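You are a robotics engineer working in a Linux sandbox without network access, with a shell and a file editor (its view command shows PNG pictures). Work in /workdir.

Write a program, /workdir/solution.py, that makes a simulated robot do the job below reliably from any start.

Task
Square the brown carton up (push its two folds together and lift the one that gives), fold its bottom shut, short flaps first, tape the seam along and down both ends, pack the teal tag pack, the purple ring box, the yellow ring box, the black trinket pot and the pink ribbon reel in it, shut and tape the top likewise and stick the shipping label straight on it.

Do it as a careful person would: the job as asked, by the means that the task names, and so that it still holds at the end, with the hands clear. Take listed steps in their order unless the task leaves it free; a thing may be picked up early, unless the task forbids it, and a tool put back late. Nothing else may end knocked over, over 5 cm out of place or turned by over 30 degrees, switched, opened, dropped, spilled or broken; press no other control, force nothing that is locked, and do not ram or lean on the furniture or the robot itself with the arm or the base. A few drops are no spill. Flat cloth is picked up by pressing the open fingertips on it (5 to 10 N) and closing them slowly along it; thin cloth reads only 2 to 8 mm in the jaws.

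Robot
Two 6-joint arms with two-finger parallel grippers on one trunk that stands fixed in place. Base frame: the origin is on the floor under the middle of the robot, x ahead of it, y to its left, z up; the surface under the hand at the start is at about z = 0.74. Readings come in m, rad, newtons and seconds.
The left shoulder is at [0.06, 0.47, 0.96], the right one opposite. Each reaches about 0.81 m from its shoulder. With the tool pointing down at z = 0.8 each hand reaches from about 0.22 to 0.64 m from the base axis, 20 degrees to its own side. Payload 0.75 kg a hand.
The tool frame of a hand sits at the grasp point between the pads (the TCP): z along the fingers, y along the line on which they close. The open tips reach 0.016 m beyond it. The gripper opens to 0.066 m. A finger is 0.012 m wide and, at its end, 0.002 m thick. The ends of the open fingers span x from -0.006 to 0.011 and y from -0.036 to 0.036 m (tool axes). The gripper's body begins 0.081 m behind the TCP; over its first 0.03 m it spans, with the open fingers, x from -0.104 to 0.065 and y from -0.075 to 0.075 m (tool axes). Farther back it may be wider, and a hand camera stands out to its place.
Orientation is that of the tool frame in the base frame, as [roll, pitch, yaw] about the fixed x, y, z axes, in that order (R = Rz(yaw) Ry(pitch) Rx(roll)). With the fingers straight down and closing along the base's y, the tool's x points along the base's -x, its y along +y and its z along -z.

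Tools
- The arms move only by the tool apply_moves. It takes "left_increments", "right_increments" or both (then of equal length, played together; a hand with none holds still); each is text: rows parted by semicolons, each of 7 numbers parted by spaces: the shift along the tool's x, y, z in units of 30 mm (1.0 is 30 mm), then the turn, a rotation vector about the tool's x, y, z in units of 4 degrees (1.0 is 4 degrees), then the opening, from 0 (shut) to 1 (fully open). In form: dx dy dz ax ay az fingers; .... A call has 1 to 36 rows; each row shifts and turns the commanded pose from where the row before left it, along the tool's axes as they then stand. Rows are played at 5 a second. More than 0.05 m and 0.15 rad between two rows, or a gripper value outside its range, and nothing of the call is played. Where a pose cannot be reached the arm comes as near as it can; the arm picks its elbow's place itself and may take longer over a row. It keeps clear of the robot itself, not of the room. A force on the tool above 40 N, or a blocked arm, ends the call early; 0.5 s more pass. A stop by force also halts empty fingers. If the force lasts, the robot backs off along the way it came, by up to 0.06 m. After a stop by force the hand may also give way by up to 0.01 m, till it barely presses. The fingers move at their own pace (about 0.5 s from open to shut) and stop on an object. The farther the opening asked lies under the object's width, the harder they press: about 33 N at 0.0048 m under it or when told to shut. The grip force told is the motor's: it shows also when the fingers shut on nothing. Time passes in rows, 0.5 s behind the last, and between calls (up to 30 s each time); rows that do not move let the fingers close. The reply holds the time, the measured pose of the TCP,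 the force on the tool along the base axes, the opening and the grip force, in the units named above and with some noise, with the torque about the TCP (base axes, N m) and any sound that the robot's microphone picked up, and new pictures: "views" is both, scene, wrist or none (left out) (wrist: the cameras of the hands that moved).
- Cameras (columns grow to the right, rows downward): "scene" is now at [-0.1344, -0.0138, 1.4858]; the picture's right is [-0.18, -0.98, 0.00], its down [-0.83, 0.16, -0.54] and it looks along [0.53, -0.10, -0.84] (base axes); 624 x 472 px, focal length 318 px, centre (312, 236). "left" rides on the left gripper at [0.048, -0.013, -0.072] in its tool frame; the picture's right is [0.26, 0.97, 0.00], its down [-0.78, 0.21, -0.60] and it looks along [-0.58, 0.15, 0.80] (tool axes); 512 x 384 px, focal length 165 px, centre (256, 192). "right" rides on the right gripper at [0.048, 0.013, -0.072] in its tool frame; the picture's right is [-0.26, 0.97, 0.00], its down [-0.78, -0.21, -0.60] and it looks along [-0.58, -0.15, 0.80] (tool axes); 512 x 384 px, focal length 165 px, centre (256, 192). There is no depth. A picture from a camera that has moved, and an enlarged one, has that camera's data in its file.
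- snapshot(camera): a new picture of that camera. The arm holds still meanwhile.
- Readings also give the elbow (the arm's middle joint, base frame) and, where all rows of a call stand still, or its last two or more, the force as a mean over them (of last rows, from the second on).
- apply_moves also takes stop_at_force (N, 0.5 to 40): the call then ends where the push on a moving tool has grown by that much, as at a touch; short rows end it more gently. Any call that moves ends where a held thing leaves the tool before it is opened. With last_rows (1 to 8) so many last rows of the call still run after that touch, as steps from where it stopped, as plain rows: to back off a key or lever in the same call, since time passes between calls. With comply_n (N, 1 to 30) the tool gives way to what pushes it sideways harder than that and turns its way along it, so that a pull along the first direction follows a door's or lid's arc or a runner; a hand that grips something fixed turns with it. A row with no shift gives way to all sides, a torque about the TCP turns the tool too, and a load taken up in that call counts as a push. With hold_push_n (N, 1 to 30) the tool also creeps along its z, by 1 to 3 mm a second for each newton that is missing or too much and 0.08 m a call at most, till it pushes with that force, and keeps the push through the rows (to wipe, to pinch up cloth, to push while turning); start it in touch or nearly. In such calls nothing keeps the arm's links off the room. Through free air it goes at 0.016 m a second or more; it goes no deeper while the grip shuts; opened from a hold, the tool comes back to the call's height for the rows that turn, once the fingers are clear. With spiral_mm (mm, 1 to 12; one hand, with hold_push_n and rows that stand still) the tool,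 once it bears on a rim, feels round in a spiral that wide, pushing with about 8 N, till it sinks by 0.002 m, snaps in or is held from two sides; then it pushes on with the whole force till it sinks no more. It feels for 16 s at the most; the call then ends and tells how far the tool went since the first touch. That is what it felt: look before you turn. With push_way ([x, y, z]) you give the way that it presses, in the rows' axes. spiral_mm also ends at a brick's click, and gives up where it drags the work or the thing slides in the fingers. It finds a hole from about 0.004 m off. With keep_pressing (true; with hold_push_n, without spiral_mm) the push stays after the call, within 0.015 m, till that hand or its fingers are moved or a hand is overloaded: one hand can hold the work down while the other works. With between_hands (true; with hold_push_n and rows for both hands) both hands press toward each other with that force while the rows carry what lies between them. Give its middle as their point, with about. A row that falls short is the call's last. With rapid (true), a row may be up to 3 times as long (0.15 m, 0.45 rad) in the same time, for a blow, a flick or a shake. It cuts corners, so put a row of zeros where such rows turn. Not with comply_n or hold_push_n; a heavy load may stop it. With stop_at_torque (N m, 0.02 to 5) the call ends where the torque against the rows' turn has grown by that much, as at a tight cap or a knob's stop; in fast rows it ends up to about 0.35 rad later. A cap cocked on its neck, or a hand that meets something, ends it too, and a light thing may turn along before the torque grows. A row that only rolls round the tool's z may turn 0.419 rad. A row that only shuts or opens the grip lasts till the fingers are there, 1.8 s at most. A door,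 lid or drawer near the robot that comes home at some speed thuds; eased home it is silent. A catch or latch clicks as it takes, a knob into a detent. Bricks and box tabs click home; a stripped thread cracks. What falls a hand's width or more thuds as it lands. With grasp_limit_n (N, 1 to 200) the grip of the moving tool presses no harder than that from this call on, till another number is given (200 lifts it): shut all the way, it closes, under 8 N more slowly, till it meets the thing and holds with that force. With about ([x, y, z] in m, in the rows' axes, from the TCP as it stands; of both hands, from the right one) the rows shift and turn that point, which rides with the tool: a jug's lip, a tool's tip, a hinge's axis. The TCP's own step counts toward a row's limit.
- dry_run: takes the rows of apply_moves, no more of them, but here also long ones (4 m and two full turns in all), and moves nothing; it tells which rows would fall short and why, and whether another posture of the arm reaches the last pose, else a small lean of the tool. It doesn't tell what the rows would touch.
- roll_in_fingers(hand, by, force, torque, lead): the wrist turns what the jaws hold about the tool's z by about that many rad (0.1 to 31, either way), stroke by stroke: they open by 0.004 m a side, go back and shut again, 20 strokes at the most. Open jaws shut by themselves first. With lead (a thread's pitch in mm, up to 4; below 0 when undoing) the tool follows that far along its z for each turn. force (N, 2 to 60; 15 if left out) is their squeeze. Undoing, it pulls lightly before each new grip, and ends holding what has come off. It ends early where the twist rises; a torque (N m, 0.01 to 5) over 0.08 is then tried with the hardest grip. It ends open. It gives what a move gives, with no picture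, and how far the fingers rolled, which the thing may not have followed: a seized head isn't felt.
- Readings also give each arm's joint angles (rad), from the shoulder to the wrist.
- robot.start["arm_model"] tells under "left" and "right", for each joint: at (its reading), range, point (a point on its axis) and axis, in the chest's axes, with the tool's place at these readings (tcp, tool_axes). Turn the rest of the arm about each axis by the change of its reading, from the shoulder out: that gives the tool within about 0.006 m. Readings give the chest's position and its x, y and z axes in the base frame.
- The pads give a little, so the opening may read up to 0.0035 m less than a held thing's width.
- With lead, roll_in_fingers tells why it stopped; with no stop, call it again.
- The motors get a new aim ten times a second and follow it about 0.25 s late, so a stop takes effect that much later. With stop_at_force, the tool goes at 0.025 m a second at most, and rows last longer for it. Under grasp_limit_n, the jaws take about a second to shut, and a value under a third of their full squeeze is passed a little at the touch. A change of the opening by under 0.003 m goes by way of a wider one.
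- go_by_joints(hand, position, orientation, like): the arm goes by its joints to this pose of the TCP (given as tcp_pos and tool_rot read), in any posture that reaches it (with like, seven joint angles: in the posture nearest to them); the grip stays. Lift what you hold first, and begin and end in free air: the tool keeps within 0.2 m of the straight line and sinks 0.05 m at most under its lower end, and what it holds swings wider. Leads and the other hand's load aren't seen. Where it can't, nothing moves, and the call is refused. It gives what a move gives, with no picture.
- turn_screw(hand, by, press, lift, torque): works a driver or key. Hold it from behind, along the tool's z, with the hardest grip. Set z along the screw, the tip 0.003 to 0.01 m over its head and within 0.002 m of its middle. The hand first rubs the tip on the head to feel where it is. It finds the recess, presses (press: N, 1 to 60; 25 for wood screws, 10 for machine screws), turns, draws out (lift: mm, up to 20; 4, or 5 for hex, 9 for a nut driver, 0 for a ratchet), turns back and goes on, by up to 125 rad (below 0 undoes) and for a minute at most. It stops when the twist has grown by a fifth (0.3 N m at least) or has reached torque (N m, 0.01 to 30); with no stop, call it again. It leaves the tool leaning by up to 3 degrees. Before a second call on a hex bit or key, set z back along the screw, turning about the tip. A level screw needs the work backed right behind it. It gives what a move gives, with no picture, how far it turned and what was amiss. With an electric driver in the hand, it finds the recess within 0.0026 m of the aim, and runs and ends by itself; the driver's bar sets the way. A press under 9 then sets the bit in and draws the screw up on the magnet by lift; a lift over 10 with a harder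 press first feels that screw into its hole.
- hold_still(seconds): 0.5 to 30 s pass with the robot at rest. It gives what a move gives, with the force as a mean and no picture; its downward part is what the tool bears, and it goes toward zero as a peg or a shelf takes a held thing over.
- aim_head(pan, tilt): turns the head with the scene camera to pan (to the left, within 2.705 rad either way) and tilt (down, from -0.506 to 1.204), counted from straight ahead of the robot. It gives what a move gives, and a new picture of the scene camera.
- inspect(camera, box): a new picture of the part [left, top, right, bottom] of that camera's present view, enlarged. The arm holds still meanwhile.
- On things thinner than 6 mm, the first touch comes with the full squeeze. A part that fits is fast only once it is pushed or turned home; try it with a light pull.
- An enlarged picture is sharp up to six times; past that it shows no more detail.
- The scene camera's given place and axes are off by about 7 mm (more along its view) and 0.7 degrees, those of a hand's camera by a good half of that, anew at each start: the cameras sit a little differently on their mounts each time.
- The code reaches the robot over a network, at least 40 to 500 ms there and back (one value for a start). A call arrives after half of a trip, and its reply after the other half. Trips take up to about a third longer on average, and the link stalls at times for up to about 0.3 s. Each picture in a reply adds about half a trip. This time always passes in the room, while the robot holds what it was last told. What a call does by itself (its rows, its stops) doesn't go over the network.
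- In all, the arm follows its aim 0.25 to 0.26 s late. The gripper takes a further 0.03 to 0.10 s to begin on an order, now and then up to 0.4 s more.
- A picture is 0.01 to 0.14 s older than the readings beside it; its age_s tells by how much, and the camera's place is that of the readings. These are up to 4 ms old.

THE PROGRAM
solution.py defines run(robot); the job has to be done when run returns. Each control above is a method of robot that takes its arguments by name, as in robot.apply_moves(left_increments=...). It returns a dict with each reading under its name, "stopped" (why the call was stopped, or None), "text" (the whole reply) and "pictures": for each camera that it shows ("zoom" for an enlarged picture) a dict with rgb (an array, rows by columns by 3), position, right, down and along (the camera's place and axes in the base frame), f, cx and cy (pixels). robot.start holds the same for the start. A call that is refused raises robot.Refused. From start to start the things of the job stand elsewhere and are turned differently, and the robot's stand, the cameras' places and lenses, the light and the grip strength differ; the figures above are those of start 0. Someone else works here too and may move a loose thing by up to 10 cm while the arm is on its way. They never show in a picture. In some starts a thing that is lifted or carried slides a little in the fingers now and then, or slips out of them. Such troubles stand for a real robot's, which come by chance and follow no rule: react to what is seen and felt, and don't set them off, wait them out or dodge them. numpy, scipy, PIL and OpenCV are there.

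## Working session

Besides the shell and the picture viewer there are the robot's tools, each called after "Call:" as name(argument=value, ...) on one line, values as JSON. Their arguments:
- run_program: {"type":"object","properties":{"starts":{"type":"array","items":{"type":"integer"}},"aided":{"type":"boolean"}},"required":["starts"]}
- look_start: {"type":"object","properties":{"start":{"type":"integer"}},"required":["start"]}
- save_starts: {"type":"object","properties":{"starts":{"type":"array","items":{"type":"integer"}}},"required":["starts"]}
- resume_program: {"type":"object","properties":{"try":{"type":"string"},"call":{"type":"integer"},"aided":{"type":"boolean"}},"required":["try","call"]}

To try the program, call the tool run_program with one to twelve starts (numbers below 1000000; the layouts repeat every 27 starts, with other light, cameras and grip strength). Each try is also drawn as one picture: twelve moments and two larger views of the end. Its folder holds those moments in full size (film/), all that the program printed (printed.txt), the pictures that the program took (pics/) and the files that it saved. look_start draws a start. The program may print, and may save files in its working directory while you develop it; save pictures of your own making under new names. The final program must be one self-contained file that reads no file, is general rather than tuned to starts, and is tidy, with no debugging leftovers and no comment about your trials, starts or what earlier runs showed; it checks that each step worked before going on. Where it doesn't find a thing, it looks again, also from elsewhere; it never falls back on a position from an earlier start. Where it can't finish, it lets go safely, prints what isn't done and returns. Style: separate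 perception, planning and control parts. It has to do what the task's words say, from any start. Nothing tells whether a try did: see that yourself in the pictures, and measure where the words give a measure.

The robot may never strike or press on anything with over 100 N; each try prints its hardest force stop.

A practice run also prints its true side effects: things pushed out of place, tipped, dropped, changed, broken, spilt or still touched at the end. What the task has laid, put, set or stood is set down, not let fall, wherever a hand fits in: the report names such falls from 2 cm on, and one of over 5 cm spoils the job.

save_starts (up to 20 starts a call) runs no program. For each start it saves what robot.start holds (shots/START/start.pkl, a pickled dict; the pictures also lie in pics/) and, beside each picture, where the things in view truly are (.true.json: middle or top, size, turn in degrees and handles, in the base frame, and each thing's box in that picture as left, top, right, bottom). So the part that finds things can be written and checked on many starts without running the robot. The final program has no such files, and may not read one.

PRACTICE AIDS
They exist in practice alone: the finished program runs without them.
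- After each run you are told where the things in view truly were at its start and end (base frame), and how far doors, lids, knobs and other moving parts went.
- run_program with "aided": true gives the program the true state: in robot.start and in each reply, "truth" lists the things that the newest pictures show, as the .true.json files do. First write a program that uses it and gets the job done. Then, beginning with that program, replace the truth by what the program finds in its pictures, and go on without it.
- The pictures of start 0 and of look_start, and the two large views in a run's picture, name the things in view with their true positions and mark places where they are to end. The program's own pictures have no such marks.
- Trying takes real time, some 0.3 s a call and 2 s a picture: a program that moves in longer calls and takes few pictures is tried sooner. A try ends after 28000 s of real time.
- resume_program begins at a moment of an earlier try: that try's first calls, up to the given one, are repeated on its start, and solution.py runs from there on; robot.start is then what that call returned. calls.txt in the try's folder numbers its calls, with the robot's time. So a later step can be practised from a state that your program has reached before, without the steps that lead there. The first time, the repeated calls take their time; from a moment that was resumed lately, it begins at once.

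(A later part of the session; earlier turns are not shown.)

```bash
cd /workdir && for s in 27 40; do grep -B48 "The tape has gaps" runs/090_start$s/log.txt | grep -v "^  #" | cut -c1-150 ; done; ls runs/090_start27/t0* runs/090_start40/t0*
```

```text
  MISS left 0.021 [ 0.3068 -0.0898  0.9255] [ 0.3183 -0.0776  0.9123]
  [straddled] l e[ 5.  3. -4.] F[ 2. -2. 22.] w66.0 ltf=90 lw=88 ftf=90 btf=90 lbf=90 bw=92 fbf=90 bbf=90
  SEE upright 0.386 -0.094 -3 sh91 fl [90 95 90 95] q0.00 | err [ 3. -1.  2.] ltf=90 lw=88 ftf=90 btf=90 lbf=90 bw=92 fbf=90 bbf=90
  tape [ 0.534 -0.543  0.74 ] -1 q0.59 c0.40 
  tape [ 0.531 -0.54   0.74 ] -0 q0.49 c0.42 err [0. 1.]
== step 11 call 517 t 1100 gun
   roll [138 -44] l5 f[0. 0.] e[-2 -1 -1] true[-8 -1 -1] l3 give[0 0 0] trim[1 1 1] a36 q0.63 w21.6 
   roll [128 -48] l3 f[0. 0.] e[ 1 -2  0] true[-4  1  0] l1 give[0 0 0] trim[0 2 1] a36 q0.60 w21.6 
   roll [124 -48] l3 f[-5.5  0. ] e[ 5  2 -6] true[-3  3 -5] l2 give[ 8  0 -2] trim[0 1 4] a36 q0.61 w21.9 rip
  TEXT #525 heard: snap, rip
   roll [124 -30] l3 f[-6.  0.] e[ 4  0 -5] true[-2  0 -5] l4 give[12  0 -2] trim[0 1 8] a36 q0.62 w22.3 snap, rip
   roll [124 -12] l3 f[-6.  0.] e[ 4 -2 -1] true[-1 -3 -1] l5 give[16 -1 -3] trim[0 2 8] a37 q0.63 w22.4 rip
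   roll [133  -6] l10 f[0. 0.] e[ 2  1 -1] true[-5  0 -1] l8 give[0 0 0] trim[0 0 7] a36 q0.61 w21.9 
   roll [132  24] l17 f[0. 0.] e[0 0 2] true[-6  2  1] l15 give[0 0 0] trim[0 1 5] a36 q0.62 w21.9 
   roll [105  23] l17 f[0. 0.] e[-1 -1  0] true[-9 -2  0] l14 give[0 0 0] trim[1 1 6] a36 q0.62 w21.9 
   roll [106  15] l16 f[ 0.  -6.5] e[-3 -2 -3] true[-9 -1 -3] l13 give[-1  0  0] trim[3 3 6] a36 q0.63 w21.9 rip
   roll [68 15] l19 f[ 0.  -6.5] e[ 3 -1 -3] true[-3  0 -4] l16 give[-1  0  0] trim[1 4 6] a36 q0.64 w21.9 rip
   roll [30 15] l24 f[ 0.  -6.5] e[ 0 -2 -3] true[-7 -2 -3] l21 give[-1  0 -1] trim[2 5 6] a36 q0.64 w21.9 rip
   roll [-8 15] l31 f[ 0.  -6.5] e[ 0  0 -2] true[-5  0 -3] l29 give[-1  0  0] trim[1 5 6] a36 q0.62 w21.9 
   roll [-8 15] l31 f[ 0.  -7.5] e[ 0 -1 -2] true[-7  0 -3] l28 give[-1  0 -1] trim[1 6 6] a36 q0.64 w21.9 
   roll [-8 15] l31 f[ 0.  -8.5] e[-1  0 -2] true[-8  0 -3] l28 give[-2  0  0] trim[2 7 6] a36 q0.63 w21.9 snap, rip
   roll [-46  15] l38 f[ 0.  -6.5] e[ 2  0 -2] true[-5  0 -4] l36 give[-1 -1 -1] trim[1 6 6] a36 q0.61 w21.9 rip
   roll [-72  15] l44 f[ 0.  -6.5] e[ 3  1 -2] true[-3  1 -4] l42 give[-1  0 -1] trim[-2  6  6] a36 q0.61 w21.9 
   roll [-72  15] l44 f[ 0.  -7.5] e[-1 -1 -2] true[-7 -2 -4] l41 give[-1  0  0] trim[-1  7  6] a36 q0.63 w21.9 
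   roll [-72  15] l44 f[ 0.  -8.5] e[ 0  3 -2] true[-5  2 -3] l42 give[-1  0 -1] trim[-1  4  6] a36 q0.64 w21.9 rip
   roll [-96  15] l49 f[ 0.  -6.5] e[ 0  0 -2] true[-5  0 -4] l47 give[-1  0 -1] trim[-1  4  6] a36 q0.63 w21.9 rip
== step 11 call 564 t 1168 edge
   roll [-106   22] l51 f[0. 0.] e[2 1 5] true[-5  0  2] l50 give[0 0 0] trim[-4  4  2] a36 q0.65 w21.9 
   roll [-130   16] l54 f[0. 0.] e[2 0 3] true[-3  0  0] l54 give[0 0 0] trim[-5  4  0] a36 q0.64 w21.9 
   roll [-126  -11] l56 f[0. 0.] e[0 2 0] true[-6  1 -3] l55 give[0 0 0] trim[-5  2  0] a36 q0.65 w21.9 
   roll [-121  -12] l56 f[6. 0.] e[-2  0 -1] true[-8  0 -4] l53 give[-5 -2 -6] trim[-5  1 -4] a36 q0.63 w21.7 rip
   roll [-121  -30] l56 f[6. 0.] e[-1  1 -1] true[-7  1 -3] l53 give[-7 -1 -8] trim[-5  2 -5] a36 q0.64 w21.8 rip
  TEXT #575 heard: rip, snap, rip
   roll [-121  -48] l56 f[6. 0.] e[-1  1 -3] true[-8  1 -7] l51 give[-10  -2 -11] trim[-5  0 -5] a36 q0.65 w22.3 rip, snap, rip
   roll [-121  -48] l47 f[4. 0.] e[-1  0 -3] true[-8  1 -6] l41 give[-12  -1  -9] trim[-5  1 -2] a36 q0.63 w22.3 rip
   roll [-121  -48] l41 f[4. 0.] e[-4 -1 -2] true[-11   0  -3] l35 give[-15  -2  -8] trim[-5  1 -2] a36 q0.64 w22.4 snap
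   roll [-141  -48] l45 f[0. 0.] e[ -9  -4 -11] true[-17  -4 -13] l39 give[0 0 0] trim[-6  3  0] a36 q0.61 w22.4 
  [gun down] r e[ 1. -1.  1.] F[-3.  1.  1.] w21.8 bw=92 bbf=90 btf=90
== step 11 call 593 t 1233 
  SEE upright 0.384 -0.093 -5 sh93 fl [88 95 89 28] q0.59 | err [0. 1. 2.] bw=92
  tape seam [-0.45 -0.5  -0.55 -0.59 -0.6  -0.66 -0.69 -0.06 -0.06 -0.42 -0.75 -0.76 -0.76 -0.77] across [-24  22]
  tape near end [-0.56 -0.54 -0.51 -0.53 -0.5  -0.42 -0.39 -0.37] across [-24  22]
  tape far end [-0.3  -0.28 -0.24 -0.22 -0.21 -0.21 -0.21 -0.21] across [-18  30]
  shares {'seam': (0.8), 'near end': (1.0), 'far end': (1.0)}
The tape has gaps on the seam.
  [closed 62] r e[ 4. -5. -0.] F[-4. -7.  4.] w66.0 ftf=90 btf=64 ltf=90 rtf=90 bw=92 fbf=90 bbf=90 rw=88
  [closed 82] r e[3. 1. 5.] F[-0. -0.  3.] w66.0 ftf=90 btf=79 rtf=90 ltf=90 bw=92 fbf=90 bbf=90 rw=88
  [closed 90] r e[ 0. -2.  0.] F[-2. -1.  8.] w66.0 ftf=90 btf=90 ltf=90 rtf=90 bw=92 fbf=90 bbf=90 lw=88
  [straddled] l e[ 3.  4. -4.] F[ 2.  0. 24.] w65.5 ltf=90 lw=87 ftf=90 btf=90 lbf=90 bw=93 fbf=90 bbf=90
  SEE upright 0.379 -0.096 -5 sh91 fl [90 95 90 95] q0.00 | err [-3.  0.  2.] ltf=90 lw=87 ftf=90 btf=90 lbf=90 bw=93 fbf=90 bbf=90
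  tape [ 0.508 -0.53   0.74 ] -1 q0.58 c0.38 
  tape [ 0.508 -0.531  0.74 ] -0 q0.57 c0.32 err [-3.  2.]
== step 11 call 500 t 1010 gun
   roll [138 -44] l5 f[0. 0.] e[-3  3 -3] true[-4  1 -1] l3 give[0 0 0] trim[ 1 -1  0] a35 q0.64 w21.9 
   roll [128 -48] l3 f[0. 0.] e[ 2 -2  0] true[-2 -1  2] l1 give[0 0 0] trim[ 0 -1  0] a35 q0.65 w21.9 
   roll [124 -48] l3 f[-5.5  0. ] e[ 4  1 -7] true[ 5  2 -5] l5 give[10  1 -2] trim[ 0 -1  4] a35 q0.62 w22.2 rip
  TEXT #508 heard: snap, rip
   roll [124 -30] l3 f[-6.  0.] e[ 4 -1 -4] true[ 3 -2 -2] l6 give[19 -1 -4] trim[ 0 -1  6] a35 q0.63 w22.7 snap, rip
   roll [124 -12] l3 f[-6.  0.] e[ 5 -3 -1] true[ 2 -4  1] l7 give[20  0 -4] trim[0 1 6] a35 q0.64 w22.8 rip
   roll [134  -6] l10 f[0. 0.] e[ 5  2 -3] true[ 2  1 -1] l10 give[0 0 0] trim[0 0 7] a35 q0.64 w21.7 
   roll [133  24] l17 f[0. 0.] e[-1  0  0] true[-4 -2  2] l15 give[0 0 0] trim[ 0 -1  5] a35 q0.63 w22.1 
   roll [106  23] l17 f[0. 0.] e[-1  0  1] true[-3  0  3] l15 give[0 0 0] trim[ 0 -1  5] a35 q0.65 w22.1 
   roll [107  15] l16 f[ 0.  -6.5] e[-4 -4 -5] true[-5 -5 -3] l14 give[1 0 0] trim[4 2 5] a35 q0.64 w22.1 
   roll [107  15] l16 f[ 0.  -7.5] e[ 0  2 -5] true[-1  1 -3] l15 give[-1  0 -1] trim[3 1 5] a35 q0.65 w22.1 rip
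   roll [69 15] l19 f[ 0.  -6.5] e[ 1 -2 -4] true[ 0 -3 -3] l18 give[-1  1  0] trim[2 3 5] a35 q0.65 w22.1 rip
   roll [31 15] l24 f[ 0.  -6.5] e[ 1  0 -4] true[-1 -1 -3] l22 give[-1  0 -1] trim[1 2 5] a35 q0.64 w22.1 
   roll [31 15] l24 f[ 0.  -7.5] e[-2 -2 -4] true[-4 -2 -3] l22 give[-2  0 -1] trim[2 4 5] a35 q0.64 w22.1 rip
   roll [-7 15] l31 f[ 0.  -6.5] e[ 0  1 -4] true[-1  0 -3] l29 give[-1 -1 -1] trim[3 2 5] a35 q0.64 w22.1 rip
   roll [-45  15] l38 f[ 0.  -6.5] e[ 0 -1 -4] true[-2 -3 -3] l37 give[-1  0 -1] trim[2 4 5] a35 q0.66 w22.1 rip
   roll [-71  15] l44 f[ 0.  -6.5] e[ 2 -1 -4] true[ 1 -2 -4] l43 give[-1  0 -1] trim[0 4 5] a35 q0.65 w22.1 snap, rip
   roll [-95  15] l49 f[ 0.  -6.5] e[ 3  0 -4] true[ 1  0 -4] l48 give[-1  0 -2] trim[-2  4  5] a35 q0.63 w22.1 rip
== step 11 call 543 t 1070 edge
   roll [-105   22] l51 f[0. 0.] e[0 3 4] true[-3  1  2] l50 give[0 0 0] trim[-3  2  2] a35 q0.64 w22.1 
   roll [-129   16] l54 f[0. 0.] e[2 3 4] true[0 3 3] l54 give[0 0 0] trim[-5  0 -1] a35 q0.65 w22.1 
   roll [-125  -11] l56 f[0. 0.] e[ 2 -1  1] true[ 0 -3 -1] l56 give[0 0 0] trim[-6  1 -2] a35 q0.65 w22.1 
   roll [-120  -12] l56 f[6. 0.] e[-1 -1 -5] true[-3 -2 -7] l54 give[-6 -1 -7] trim[-6  1 -3] a35 q0.62 w21.7 rip
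   roll [-120  -30] l56 f[6. 0.] e[-1  1  0] true[-3  0 -1] l53 give[ -8  -1 -10] trim[-6  1 -5] a35 q0.60 w22.1 rip
  TEXT #554 heard: rip, snap, rip
   roll [-120  -48] l56 f[6. 0.] e[-1  1 -1] true[-3 -2 -3] l51 give[-11   0 -12] trim[-6  0 -5] a34 q0.58 w22.5 rip, snap, rip
   roll [-120  -48] l47 f[4. 0.] e[-1 -3 -3] true[-6 -4 -5] l41 give[-13  -1 -11] trim[-6  2 -3] a35 q0.62 w22.5 
   roll [-120  -48] l41 f[4. 0.] e[-5 -1 -3] true[-7 -3 -2] l35 give[-18  -2 -10] trim[-6  2 -2] a35 q0.63 w22.7 snap
   roll [-140  -48] l45 f[0. 0.] e[-17  -2 -12] true[-20  -3 -12] l38 give[0 0 0] trim[-6  1 -1] a35 q0.63 w22.6 
  [gun down] r e[2. 0. 1.] F[-3.  1.  1.] w21.9 bw=93 bbf=90 btf=90
== step 11 call 572 t 1132 
  SEE upright 0.379 -0.096 -5 sh92 fl [96 95 87 95] q0.58 | err [-3.  1.  2.] bw=93
  tape seam [-0.41 -0.47 -0.52 -0.23  0.   -0.12 -0.67 -0.68 -0.7  -0.72 -0.76 -0.76 -0.76 -0.76] across [-24  22]
  tape near end [-0.47 -0.44 -0.44 -0.42 -0.39 -0.33 -0.32 -0.3 ] across [-24  22]
  tape far end [-0.45 -0.32 -0.29 -0.28 -0.27 -0.26 -0.26 -0.25] across [-18  32]
  shares {'seam': (0.8), 'near end': (1.0), 'far end': (1.0)}
The tape has gaps on the seam.
runs/090_start27/t0258.pic
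runs/090_start27/t0258_near.png
runs/090_start27/t0258_seam.png
runs/090_start27/t0260.pic
runs/090_start27/t0260_far.png
runs/090_start27/t0595.pic
runs/090_start27/t0595_near.png
runs/090_start27/t0595_seam.png
runs/090_start27/t0597.pic
runs/090_start27/t0597_far.png
runs/090_start27/t0682.pic
runs/090_start27/t0682_near.png
runs/090_start27/t0682_seam.png
runs/090_start27/t0684.pic
runs/090_start27/t0684_far.png
runs/090_start40/t0254.pic
runs/090_start40/t0254_near.png
runs/090_start40/t0254_seam.png
runs/090_start40/t0256.pic
runs/090_start40/t0256_far.png
runs/090_start40/t0576.pic
runs/090_start40/t0576_near.png
runs/090_start40/t0576_seam.png
runs/090_start40/t0578.pic
runs/090_start40/t0578_far.png
runs/090_start40/t0663.pic
runs/090_start40/t0663_near.png
runs/090_start40/t0663_seam.png
runs/090_start40/t0665.pic
runs/090_start40/t0665_far.png
```

```bash
cd /workdir && wc -l src/*.py && cat src/p_job.py | sed -n 1,420p
```

```text
   237 src/a_geom.py
   231 src/b_control.py
   217 src/c_cameras.py
   204 src/d_edges.py
   303 src/e_things.py
   386 src/m_plan.py
    61 src/n_gun.py
   960 src/p_job.py
   171 src/z_dev.py
  2770 total
# ======================================================================================
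# The job
# ======================================================================================

def both(pose, hands=HANDS):
    return {hand: pose(hand) for hand in hands}


class Job:
    """Each step looks at the work and says whether it is done; if not, it takes the next action toward that."""

    def __init__(self, robot):
        self.driver = Driver(robot)
        self.eyes = Eyes(self.driver)
        self.carton = Carton('lying', 0.42, -0.12, rad(-90), 2)
        self.goods = {}  # by name, the frames of those that are not yet packed
        self.board = self.label = self.gun = self.places = None
        self.gun_aside = np.zeros(3)  # how far the tape gun has been laid out of the way
        self.gun_stowed = True  # False from going for the tape gun until it's laid back
        self.roller = None  # while the tape gun is held
        self.held = None  # while a good is held: the hand, the good and the grip that it was taken with
        self.doubted = None  # where the last look before a grip did not show the good
        self.creased = False  # whether the upper short flaps have been folded far in
        self.peeled = False  # whether the left hand holds the label
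        self.pressed = False  # whether the label has been pressed down

    def steps(self):
        packing = [('pack the ' + good.name, lambda good=good: self.pack(good), 8) for good in GOODS]
        return [('calibrate the cameras', self.calibrate, 3), ('find the things', self.survey, 2),
                ('square the carton up', self.square_up, 12), ('shut and tape the bottom', self.seal, 18),
                ('turn the carton over', self.turn_over, 10), ('open the top', self.open_top, 7), *packing,
                ('shut and tape the top', self.seal, 18), ('stick the label on', self.stick_label, 5),
                ('put the tape gun back', self.stow_gun, 4)]

    @property
    def closing(self):
        return self.places.closing[self.carton.stance]

    def persist(self, step, rounds):
        for _ in range(rounds):
            try:
                self.mark()  # DEV
                if step():
                    return True
            except Trouble as trouble:
                print('Trying again, as %s.' % trouble)
                if not self.withdraw():
                    break
        return False

    # ---- Getting out of the way, and looking ----

    def park(self, hands=HANDS):
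        self.driver.glide(both(lambda hand: PARKED * MIRROR[hand], hands))

    def clear_off(self, hands=HANDS):
        """Draw the hands back along their fingers, lift them over the work and park them."""
        def way(hand):
            arm = self.driver.arms[hand]
            if np.abs(arm.posture - PARKED * MIRROR[hand]).max() < 0.1:
                return [arm.posture]
            back = arm.model.carried(arm.posture, -0.05 * arm.aim.R[:, 2])
            return [back, arm.model.carried(back, max(0, 1.02 - arm.model.tool(back).p[2]) * Z), PARKED * MIRROR[hand]]

        self.driver.glide(both(way, hands))

    def withdraw(self):
        """Put back what is held, let go of the carton and park. Says whether that was done."""
        for _ in range(3):
            try:
                if self.roller:
                    self.put_gun_back()
                if self.held:
                    self.put_good_back()
                for hand, arm in self.driver.arms.items():
                    if arm.opening < 0.03 and not (hand == 'left' and self.peeled):
                        self.driver.grip(hand, min(OPEN, max(0.035, arm.width + 0.012)))
                self.clear_off()
                return True
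            except Trouble as trouble:
                print('Withdrawing again, as %s.' % trouble)
        return False

    def views(self, point, radius, hands=HANDS):
        """Pictures of a place: as things stand, then with the free hands out of the way, then from those hands."""
        yield self.eyes.zoom(point, radius)
        if hands:
            self.clear_off(hands)
        yield self.eyes.zoom(point, radius + 0.05)
        for hand in hands:
            self.driver.glide({hand: SURVEY[2 if SIDE[hand] * point[1] < 0.3 else 0] * MIRROR[hand]})
            picture = self.eyes.look(hand)
            self.park([hand])
            yield picture

    def see(self, thing, centre, reach, hands=HANDS):
        floor = self.floor if isinstance(thing, Good) else lambda point: centre[2]
        for picture in self.views(centre + thing.height * Z, reach + 0.06, hands):
            frame, quality = thing.find(picture, centre, reach, floor)
            if quality > thing.sure_fit:
                return frame
        raise Trouble('the %s is not to be seen' % thing.name)

    def floor(self, point):
        on_board = self.board is None or np.all(np.abs(self.board.local(point)[:2]) < BOARD_HALF[:2])
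        return TABLE + BOARD_HEIGHT * on_board

    def see_carton(self, *others, free=HANDS):
        """Look for the carton as it is expected, then farther around and also as the others."""
        expected = self.carton
        found, quality = find_carton(self.eyes.zoom(expected.mouth.p, 0.2), [expected], 0.03, rad(10))
        if quality < 0.52 or not found.is_at(expected.place, 0.025, 12):
            for picture in self.views(expected.walls.p, 0.3, free):
                found, quality = find_carton(picture, [expected, *others], 0.16, rad(45))
                if quality > 0.4:
                    found, quality = max((found, quality), find_carton(self.eyes.zoom(found.mouth.p, 0.2), [found], 0.01, 0.05),
                                         key=lambda result: result[1])
                if quality > 0.45:
                    break
            else:
                raise Trouble('the carton is not to be seen')
        self.carton = found
        self.told(found, quality)  # DEV
        return found

    def confirm_carton(self):
        """With the hands about to touch the carton, make sure that it's still where it was seen."""
        now = carton_now(self.eyes.zoom(self.carton.mouth.p, 0.27), self.carton)
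        if not now.is_at(self.carton.place, 0.012, 5):
            self.carton = now
            raise Trouble('the carton is no longer where it was seen')

    def calibrate(self):
        self.eyes.aim_head(-0.12, 0.88)
        shots = []
        for posture in SURVEY:
            self.driver.glide(both(lambda hand: posture * MIRROR[hand]))
            self.driver.call('hold_still', seconds=0.5)
            shots += [self.eyes.raw(hand) for hand in HANDS]
        self.park()
        for point, radius in (((0.7, -0.1, 0.87), 0.17), ((0.47, 0.17, 0.77), 0.17), ((0.45, -0.3, 0.76), 0.22)):
            shots.append(self.eyes.raw('scene', self.eyes.box_around(vec(*point), radius)))
        return self.eyes.learn(shots) < 0.012

    def survey(self):
        self.goods = {good.name: self.see(good, vec(0.42, 0.16, TABLE), 0.18) for good in GOODS}
        middle = np.mean([frame.p for frame in self.goods.values()], 0)
        for picture in self.views(middle, 0.2):
            board, quality = fit_rigid(Edges(picture), BOARD, level(*middle[:2], 0), 0.05, math.pi / 2)
            if quality > 0.45:
                self.board, self.places = board, Places(board)
                self.label = self.see(LABEL, vec(0.62, 0.15, TABLE + FEEDER_HEIGHT), 0.16)
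                self.gun = self.see(GUN, vec(0.5, -0.5, TABLE), 0.2)
                return True
        raise Trouble('the board is not to be seen')

    # ---- Squaring the carton up ----

    def square_up(self):
        if not self.stow_gun():
            return False
        other = Carton('upended', *self.places.shearing.p[:2], 0, 35) if self.carton.stance == 'lying' else \
            Carton('lying', 0, 0, 0, 30).at(self.places.flat)
        carton = self.see_carton(other)
        if carton.stance == 'upended':
            if abs(carton.shear - 90) < 7:
                return True
            self.pinch()
            self.shear()
        elif carton.shear > 23 and carton.is_at(self.places.flat.shifted(0.04 * X), 0.06, 20):
            self.stand_up()
            self.see_carton(free=[])
            self.pinch(['left'])
            self.shear()
        elif carton.shear > 9 and carton.is_at(self.places.flat, 0.05, 20):
            self.squeeze()
        elif self.places.gun_shift(self.gun).any() and not self.gun_aside.any():
            self.take_gun()
            self.put_gun_back(self.places.gun_shift(self.gun))
        elif not self.places.is_laid_out(carton.place) or set(self.drag_holds()) - set(self.eyes.calibration.touches):
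            self.drag()
        elif carton.far > -12:
            self.bend_flap()
        else:
            self.lift_fold()
        return False

    def drag_holds(self):
        return drag_holds(self.carton.place, self.places.flat, self.surroundings())

    def drag(self):
        """Slide the flat carton to the work place under the finger tips; their height on it refines the calibration."""
        d, start, goal = self.driver, self.carton.place, self.places.flat
        holds = self.drag_holds()
        spots = {hand: drag_spot(x) for hand, (x, _) in holds.items()}
        if 'right' not in holds:
            raise Trouble('the carton is out of reach')
        if 'left' not in holds:
            goal = start.shifted(goal.at(drag_spot(-0.06)) - start.at(drag_spot(-0.06)))

        def tips(sheet, up=0.0):
            return both(lambda hand: drag_pose(sheet, hand, *holds[hand], up), holds)

        d.glide({hand: [tips(start, 0.12)[hand], tips(start, 0.04)[hand]] for hand in holds}, opening=SHUT)
        self.confirm_carton()
        ways = both(lambda hand: np.linalg.norm(goal.at(spots[hand]) - start.at(spots[hand])) + 0.005, holds)
        press = both(lambda hand: -(4 + 7.5 * ways[hand] / max(ways.values())) * Z, holds)
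        d.go(tips(start, 0.012), speed=0.08)
        d.move(tips(start), speed=0.05)
        d.move(tips(start), push=press)
        ends = both(lambda hand: goal.at(start.local(d.arms[hand].pose.p)), holds)
        aims = tips(goal)
        for _ in range(3):
            d.move(aims, push=press, speed=0.05, rest=1)
            print('  short', [((ends[h] - d.arms[h].pose.p) * 1000).round() for h in holds])  # DEV
            aims = both(lambda hand: aims[hand].shifted((ends[hand] - d.arms[hand].pose.p) * (1, 1, 0)), holds)
        d.move(tips(goal), push=press, speed=0.05, rest=1)
        self.show('dragged', holds)  # DEV
        touches = both(lambda hand: (d.arms[hand].read_joints, lowest_spot(d.arms[hand].pose.R), goal.at(spots[hand])[2]), holds)
        print('  touch', {h: round(1000 * (d.arms[h].pose.at(t[1])[2] - t[2]), 1) for h, t in touches.items()}, holds)  # DEV
        d.go(tips(goal, 0.05))
        self.carton = self.carton.at(goal)
        if self.carton.shear <= 9:
            self.eyes.calibration.touches.update(touches)
            self.eyes.refit()

    def slip_under_flap(self, sheet):
        """Feel with the right hand's lower finger for the gap between the two layers of flaps."""
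        d = self.driver
        for up in (0, 0.0015, -0.0015, 0.003):
            for radius in (0.085, 0.08):
                d.go({'right': flap_scoop(sheet, radius, up=up)}, speed=0.04, rest=1)
            d.move({'right': flap_scoop(sheet, 0.064, up=up)}, speed=0.025, rest=1)
            self.show('under %s' % up, ['right'])  # DEV
            if (d.right.aim.p - d.right.pose.p) @ sheet.R[:, 1] < 0.007:
                return
        raise Trouble('the finger does not get under the flap')

    def bend_flap(self):
        """Bend the upper left flap up, so that the one under it can be held down."""
        d, sheet = self.driver, self.carton.place
        (x, y, lean), _ = roomiest('left', WALL_PINS, self.surroundings(), 0.04, lambda *pin: [wall_pin(sheet, *pin, up) for up in (0.04, 0)])
        flap = sheet.shifted((x + 0.025) / 2 * sheet.R[:, 0])
        print('  pin', x, lean, _)  # DEV
        d.glide({'left': wall_pin(sheet, -0.09, y, lean, 0.13), 'right': flap_scoop(flap, 0.09, up=0.1, x=0.05)}, opening={'left': 0.04, 'right': OPEN})
        d.go({'left': wall_pin(sheet, x, y, lean, 0.04), 'right': flap_scoop(flap, 0.09, up=0.054)})
        self.confirm_carton()
        d.go({'left': wall_pin(sheet, x, y, lean, 0.016), 'right': flap_scoop(flap, 0.09, up=0.014)}, speed=0.08)
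        d.move({'left': wall_pin(sheet, x, y, lean)}, speed=0.05)
        d.move({'left': wall_pin(sheet, x, y, lean)}, push={'left': -14 * Z})
        self.slip_under_flap(flap)
        d.move({'right': [flap_scoop(flap, 0.06, angle) for angle in (8, 25, 45, 60)]}, speed=0.05, rest=5)
        d.move({'right': [flap_scoop(flap, 0.06, 45), flap_scoop(flap, 0.065, 25), flap_scoop(flap, 0.095, 10)]}, speed=0.05)
        d.go({'left': wall_pin(sheet, x - 0.015, y, lean, 0.11), 'right': flap_scoop(flap, 0.095, up=0.06, x=0.04)})
        self.park(['right'])
        self.carton = self.carton.but(far=-20)

    def lift_fold(self):
        """Hold the lower layer down and lift the right fold, which gives, out of the dead flat."""
        d, sheet = self.driver, self.carton.place
        pinned = sheet.shifted(0.012 * self.places.stretch * Y)
        d.glide({'left': [flap_pin(pinned, -0.135, 0.12), flap_pin(pinned, -0.135, 0.05)],
                 'right': [fold_scoop(sheet, 0.16, up=0.12), fold_scoop(sheet, 0.162, up=0.05)]},
                opening={'left': SHUT, 'right': OPEN})
        self.confirm_carton()
        d.go({'left': flap_pin(pinned, -0.135, 0.012), 'right': fold_scoop(sheet, 0.162, up=0.012)}, speed=0.06)
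        d.go({'left': flap_pin(pinned, -0.128, 0.004), 'right': fold_scoop(sheet, 0.162, up=0.004)}, speed=0.04)
        d.move({'left': [flap_pin(pinned, -0.11, 0.004), flap_pin(pinned, -0.11, 0)]}, speed=0.04)
        d.move({'left': flap_pin(pinned, -0.11, 0)}, push={'left': -16 * Z})
        d.go({'right': fold_scoop(sheet, 0.16)}, speed=0.03, rest=1)
        d.move({'right': fold_scoop(sheet, 0.145)}, speed=0.04)
        self.show('under', ['right'])  # DEV
        arc = ((0.145, 5), (0.143, 10), (0.139, 20), (0.136, 35), (0.136, 50))
        d.move({'right': [fold_scoop(sheet, *spot) for spot in arc]}, speed=0.05)
        self.show('lifted')  # DEV
        d.move({'right': [fold_scoop(sheet, 0.136, angle) for angle in (35, 20)]}, speed=0.05)
        d.move({'right': [fold_scoop(sheet, 0.14, 8), fold_scoop(sheet, 0.17, up=0.027, lean=35)]}, speed=0.06)
        d.go({'left': [flap_pin(pinned, -0.14, 0.012), flap_pin(pinned, -0.14, 0.1)], 'right': fold_scoop(sheet, 0.19, up=0.09, lean=10)})
        self.carton = self.carton.but(shear=16)

    def squeeze(self):
        """Push the two folds together until the carton is square, and let it spring back."""
        d, sheet, rest = self.driver, self.carton.place.shifted(-0.018 * self.places.stretch * X), self.carton.shear
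        pushes = {'left': left_fold_push, 'right': right_fold_push}

        def push(hand, shear):
            return pushes[hand](sheet.shifted(np.interp(shear, (30, 60), (0, 1)) * self.places.slide), shear)

        d.glide({'left': [left_fold_push(sheet, rest, 0.013, 0.12), left_fold_push(sheet, rest, 0.013, 0.05)],
                 'right': [right_fold_push(sheet, rest, 0.015).shifted(up * Z) for up in (0.09, 0.05)]}, opening={'left': SHUT, 'right': 0.044})
        self.confirm_carton()
        d.go({'left': left_fold_push(sheet, rest, 0.01, 0.001), 'right': right_fold_push(sheet, rest, 0.012)}, speed=0.05)
        for force, shears in ((3, [rest]), (5, [rest + 5, 30, 45]), (2, [60, 75, 84] + [84] * 8 + [75, 60, 45]), (0, [30])):
            d.move(both(lambda hand: [push(hand, shear) for shear in shears]),
                   speed=0.06, push=both(lambda hand: SIDE[hand] * force * sheet.R[:, 0]))
        aside = right_fold_push(sheet, 30, 0.02)
        d.go({'left': [left_fold_push(sheet, 30, 0.01, 0.008), left_fold_push(sheet, 30, 0.015, 0.15)], 'right': [aside, aside.shifted(0.08 * Z)]})
        self.carton = self.carton.but(shear=31)

    def stand_up(self):
        """Take the lying carton by its upper long flap and stand it on its top flaps. The hand keeps its hold."""
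        d, carton = self.driver, self.carton
        grip = flap_grip(carton, 'right', 0, 33).shifted(0.002 * Z)
        before = grip.shifted(0.004 * Z - 0.037 * carton.place.R[:, 1])
        d.glide({'left': PARKED * MIRROR['left'], 'right': before.shifted(0.07 * Z)}, opening=0.05)
        self.confirm_carton()
        d.go({'right': before})
        d.go({'right': grip}, speed=0.05)
        spot = carton.mouth.local(grip.p)
        d.move({'right': [(Pose(tipped(carton, tilt).at(spot), grip.R), opening)
                          for tilt, opening in ((4, 0.03), (9, 0.016), (14, 0.007), (16, SHUT))]}, speed=0.08, rest=2)
        self.check_pinch(['right'])
        held = carton.mouth.inv() @ flap_grip(carton, 'right', 3)
        path = [mouth @ held for mouth in raising(carton, self.places.shearing)]
        d.move({'right': path}, speed=0.1, rest=3)
        self.show('hanging', ['right'])  # DEV
        d.move({'right': path[-1].shifted(-0.04 * Z)}, speed=0.05)
        self.carton = Carton('upended', 0, 0, 0, carton.shear + 4, far=carton.far).at(self.places.shearing)
        d.move({'right': path[-1].shifted(-0.007 * Z)}, speed=0.05)

    def pinch(self, hands=HANDS):
        """Take hold of the standing carton's long flaps."""
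        d, carton = self.driver, self.carton
        rests = both(lambda hand: -getattr(carton, hand))

        def way(hand, lean):
            grip = flap_grip(carton, hand, rests[hand] + 4, lean)
            out = carton.mouth.R @ vec(0, SIDE[hand] * sin(rests[hand]), cos(rests[hand]))
            return [grip.shifted(0.06 * out + 0.04 * Z + 0.04 * SIDE[hand] * Y), grip.shifted(0.055 * out), grip.shifted(0.04 * out), grip]

        def least_lean(hand):
            leans = max(28, rests[hand] + 3) + vec(0, 8, 16, 24)
            return next((lean for lean in leans if ARMS[hand].reaches(way(hand, lean))), leans[-1])

        leans = both(least_lean)
        ways = both(lambda hand: way(hand, leans[hand]), hands)
        d.glide({hand: poses[:2] for hand, poses in ways.items()}, opening=0.05)
        self.confirm_carton()
        d.go({hand: poses[2] for hand, poses in ways.items()})
        d.go({hand: poses[3] for hand, poses in ways.items()}, speed=0.06)

        def closing(hand):
            splays = np.interp((0.4, 0.68, 0.92, 1), (0, 1), (rests[hand], leans[hand] - 3))
            if hand not in hands:
                return [flap_grip(carton, hand, splay) for splay in splays]
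            return [(flap_grip(carton, hand, splay, leans[hand]), opening) for splay, opening in zip(splays, (0.03, 0.015, 0.006, SHUT))]

        d.move(both(closing), rest=2)
        self.check_pinch(HANDS)
        self.carton = carton.but(left=3 - leans['left'], right=3 - leans['right'])

    def check_pinch(self, hands):
        print('  pinch', [round(self.driver.arms[hand].width * 1000, 1) for hand in hands])  # DEV
        if not all(0.0008 < self.driver.arms[hand].width < 0.012 for hand in hands):
            raise Trouble('a flap is not in the fingers')

    def shape(self, *stages, up=0.004, **options):
        """With both long flaps pinched, take the carton through the given stages, a little off the table."""
        self.driver.move(both(lambda hand: [flap_grip(stage, hand, -getattr(stage, hand)).shifted(up * Z) for stage in stages]), **options)
        self.carton = stages[-1]

    def shear(self):
        """Shear the pinched carton well past square, as it springs back, and bring it to the closing place."""
        carton = self.carton.but(left=-25 - 8 * self.places.stretch, right=-25).at(self.places.shearing)
        peak = 152 if carton.shear < 90 else 70
        self.shape(*(carton.but(shear=shear) for shear in np.linspace(carton.shear, peak, 8)), speed=0.05, rest=24)
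        self.shape(*(carton.but(shear=shear) for shear in np.linspace(peak, 90, 5)), speed=0.05)
        self.splay(self.closing)

    def splay(self, place, left=72, right=102):
        """Bend the pinched long flaps outward, so that they stay out of the way, and leave the carton at the place."""
        start, up = self.carton, 0.09 if self.carton.stance == 'upright' else 0.004
        self.shape(start, up=up, speed=0.08)
        self.shape(start.at(self.closing), up=up, speed=0.06)
        self.shape(*(self.carton.but(left=start.left - share * (left + start.left), right=start.right - share * (right + start.right))
                     for share in np.linspace(0.2, 1, 5)), up=up, rest=12)
        eased = self.carton.but(left=-0.53 * left - 2, right=-0.53 * right - 4)
        self.shape(eased.but(left=(eased.left - left) / 2, right=(eased.right - right) / 2), eased, up=up)
        self.set_down(place, min(up, 0.03))

    def set_down(self, place, up):
        """Carry the pinched carton to the place and let go."""
        d, carton = self.driver, self.carton.at(place)
        self.shape(carton, up=up, speed=0.1)
        self.shape(carton, up=0.001, speed=0.06)
        d.move(both(lambda hand: (d.arms[hand].aim, 0.04)), rest=2)
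        d.go(both(lambda hand: d.arms[hand].aim.backed(0.06)))
        self.clear_off()

    # ---- Shutting and taping ----

    def seal(self):
        carton = self.see_carton()
        folded, placed = min(carton.left, carton.right), carton.is_at(self.closing, 0.025, 8)
        if folded > 70 and placed and self.is_taped():
            return True
        if not self.stow_gun():
            return False
        if folded > 10 and not (placed and gun_room(carton.mouth) > 0.08):
            self.carry(carton, 0 * Z, -10, 60, 0.02)
        elif folded > 70:
            self.driver.glide({'left': straddle(carton.mouth, 0.07)}, opening=OPEN)
            self.confirm_carton()
            self.bear_down(straddle(carton.mouth, 0))
            self.tape()
        elif max(carton.left, carton.right) > 20:
            self.fold()
            self.tape()
        elif carton.left > -15 or carton.right > -35:
            self.pinch()
            self.splay(self.closing)
        elif not placed:
            self.pinch()
            self.set_down(self.closing, 0.006)
        elif carton.near < 52 or not self.creased:
            self.crease_short_flaps()
        else:
            self.fold()
            self.tape()
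        return False
```

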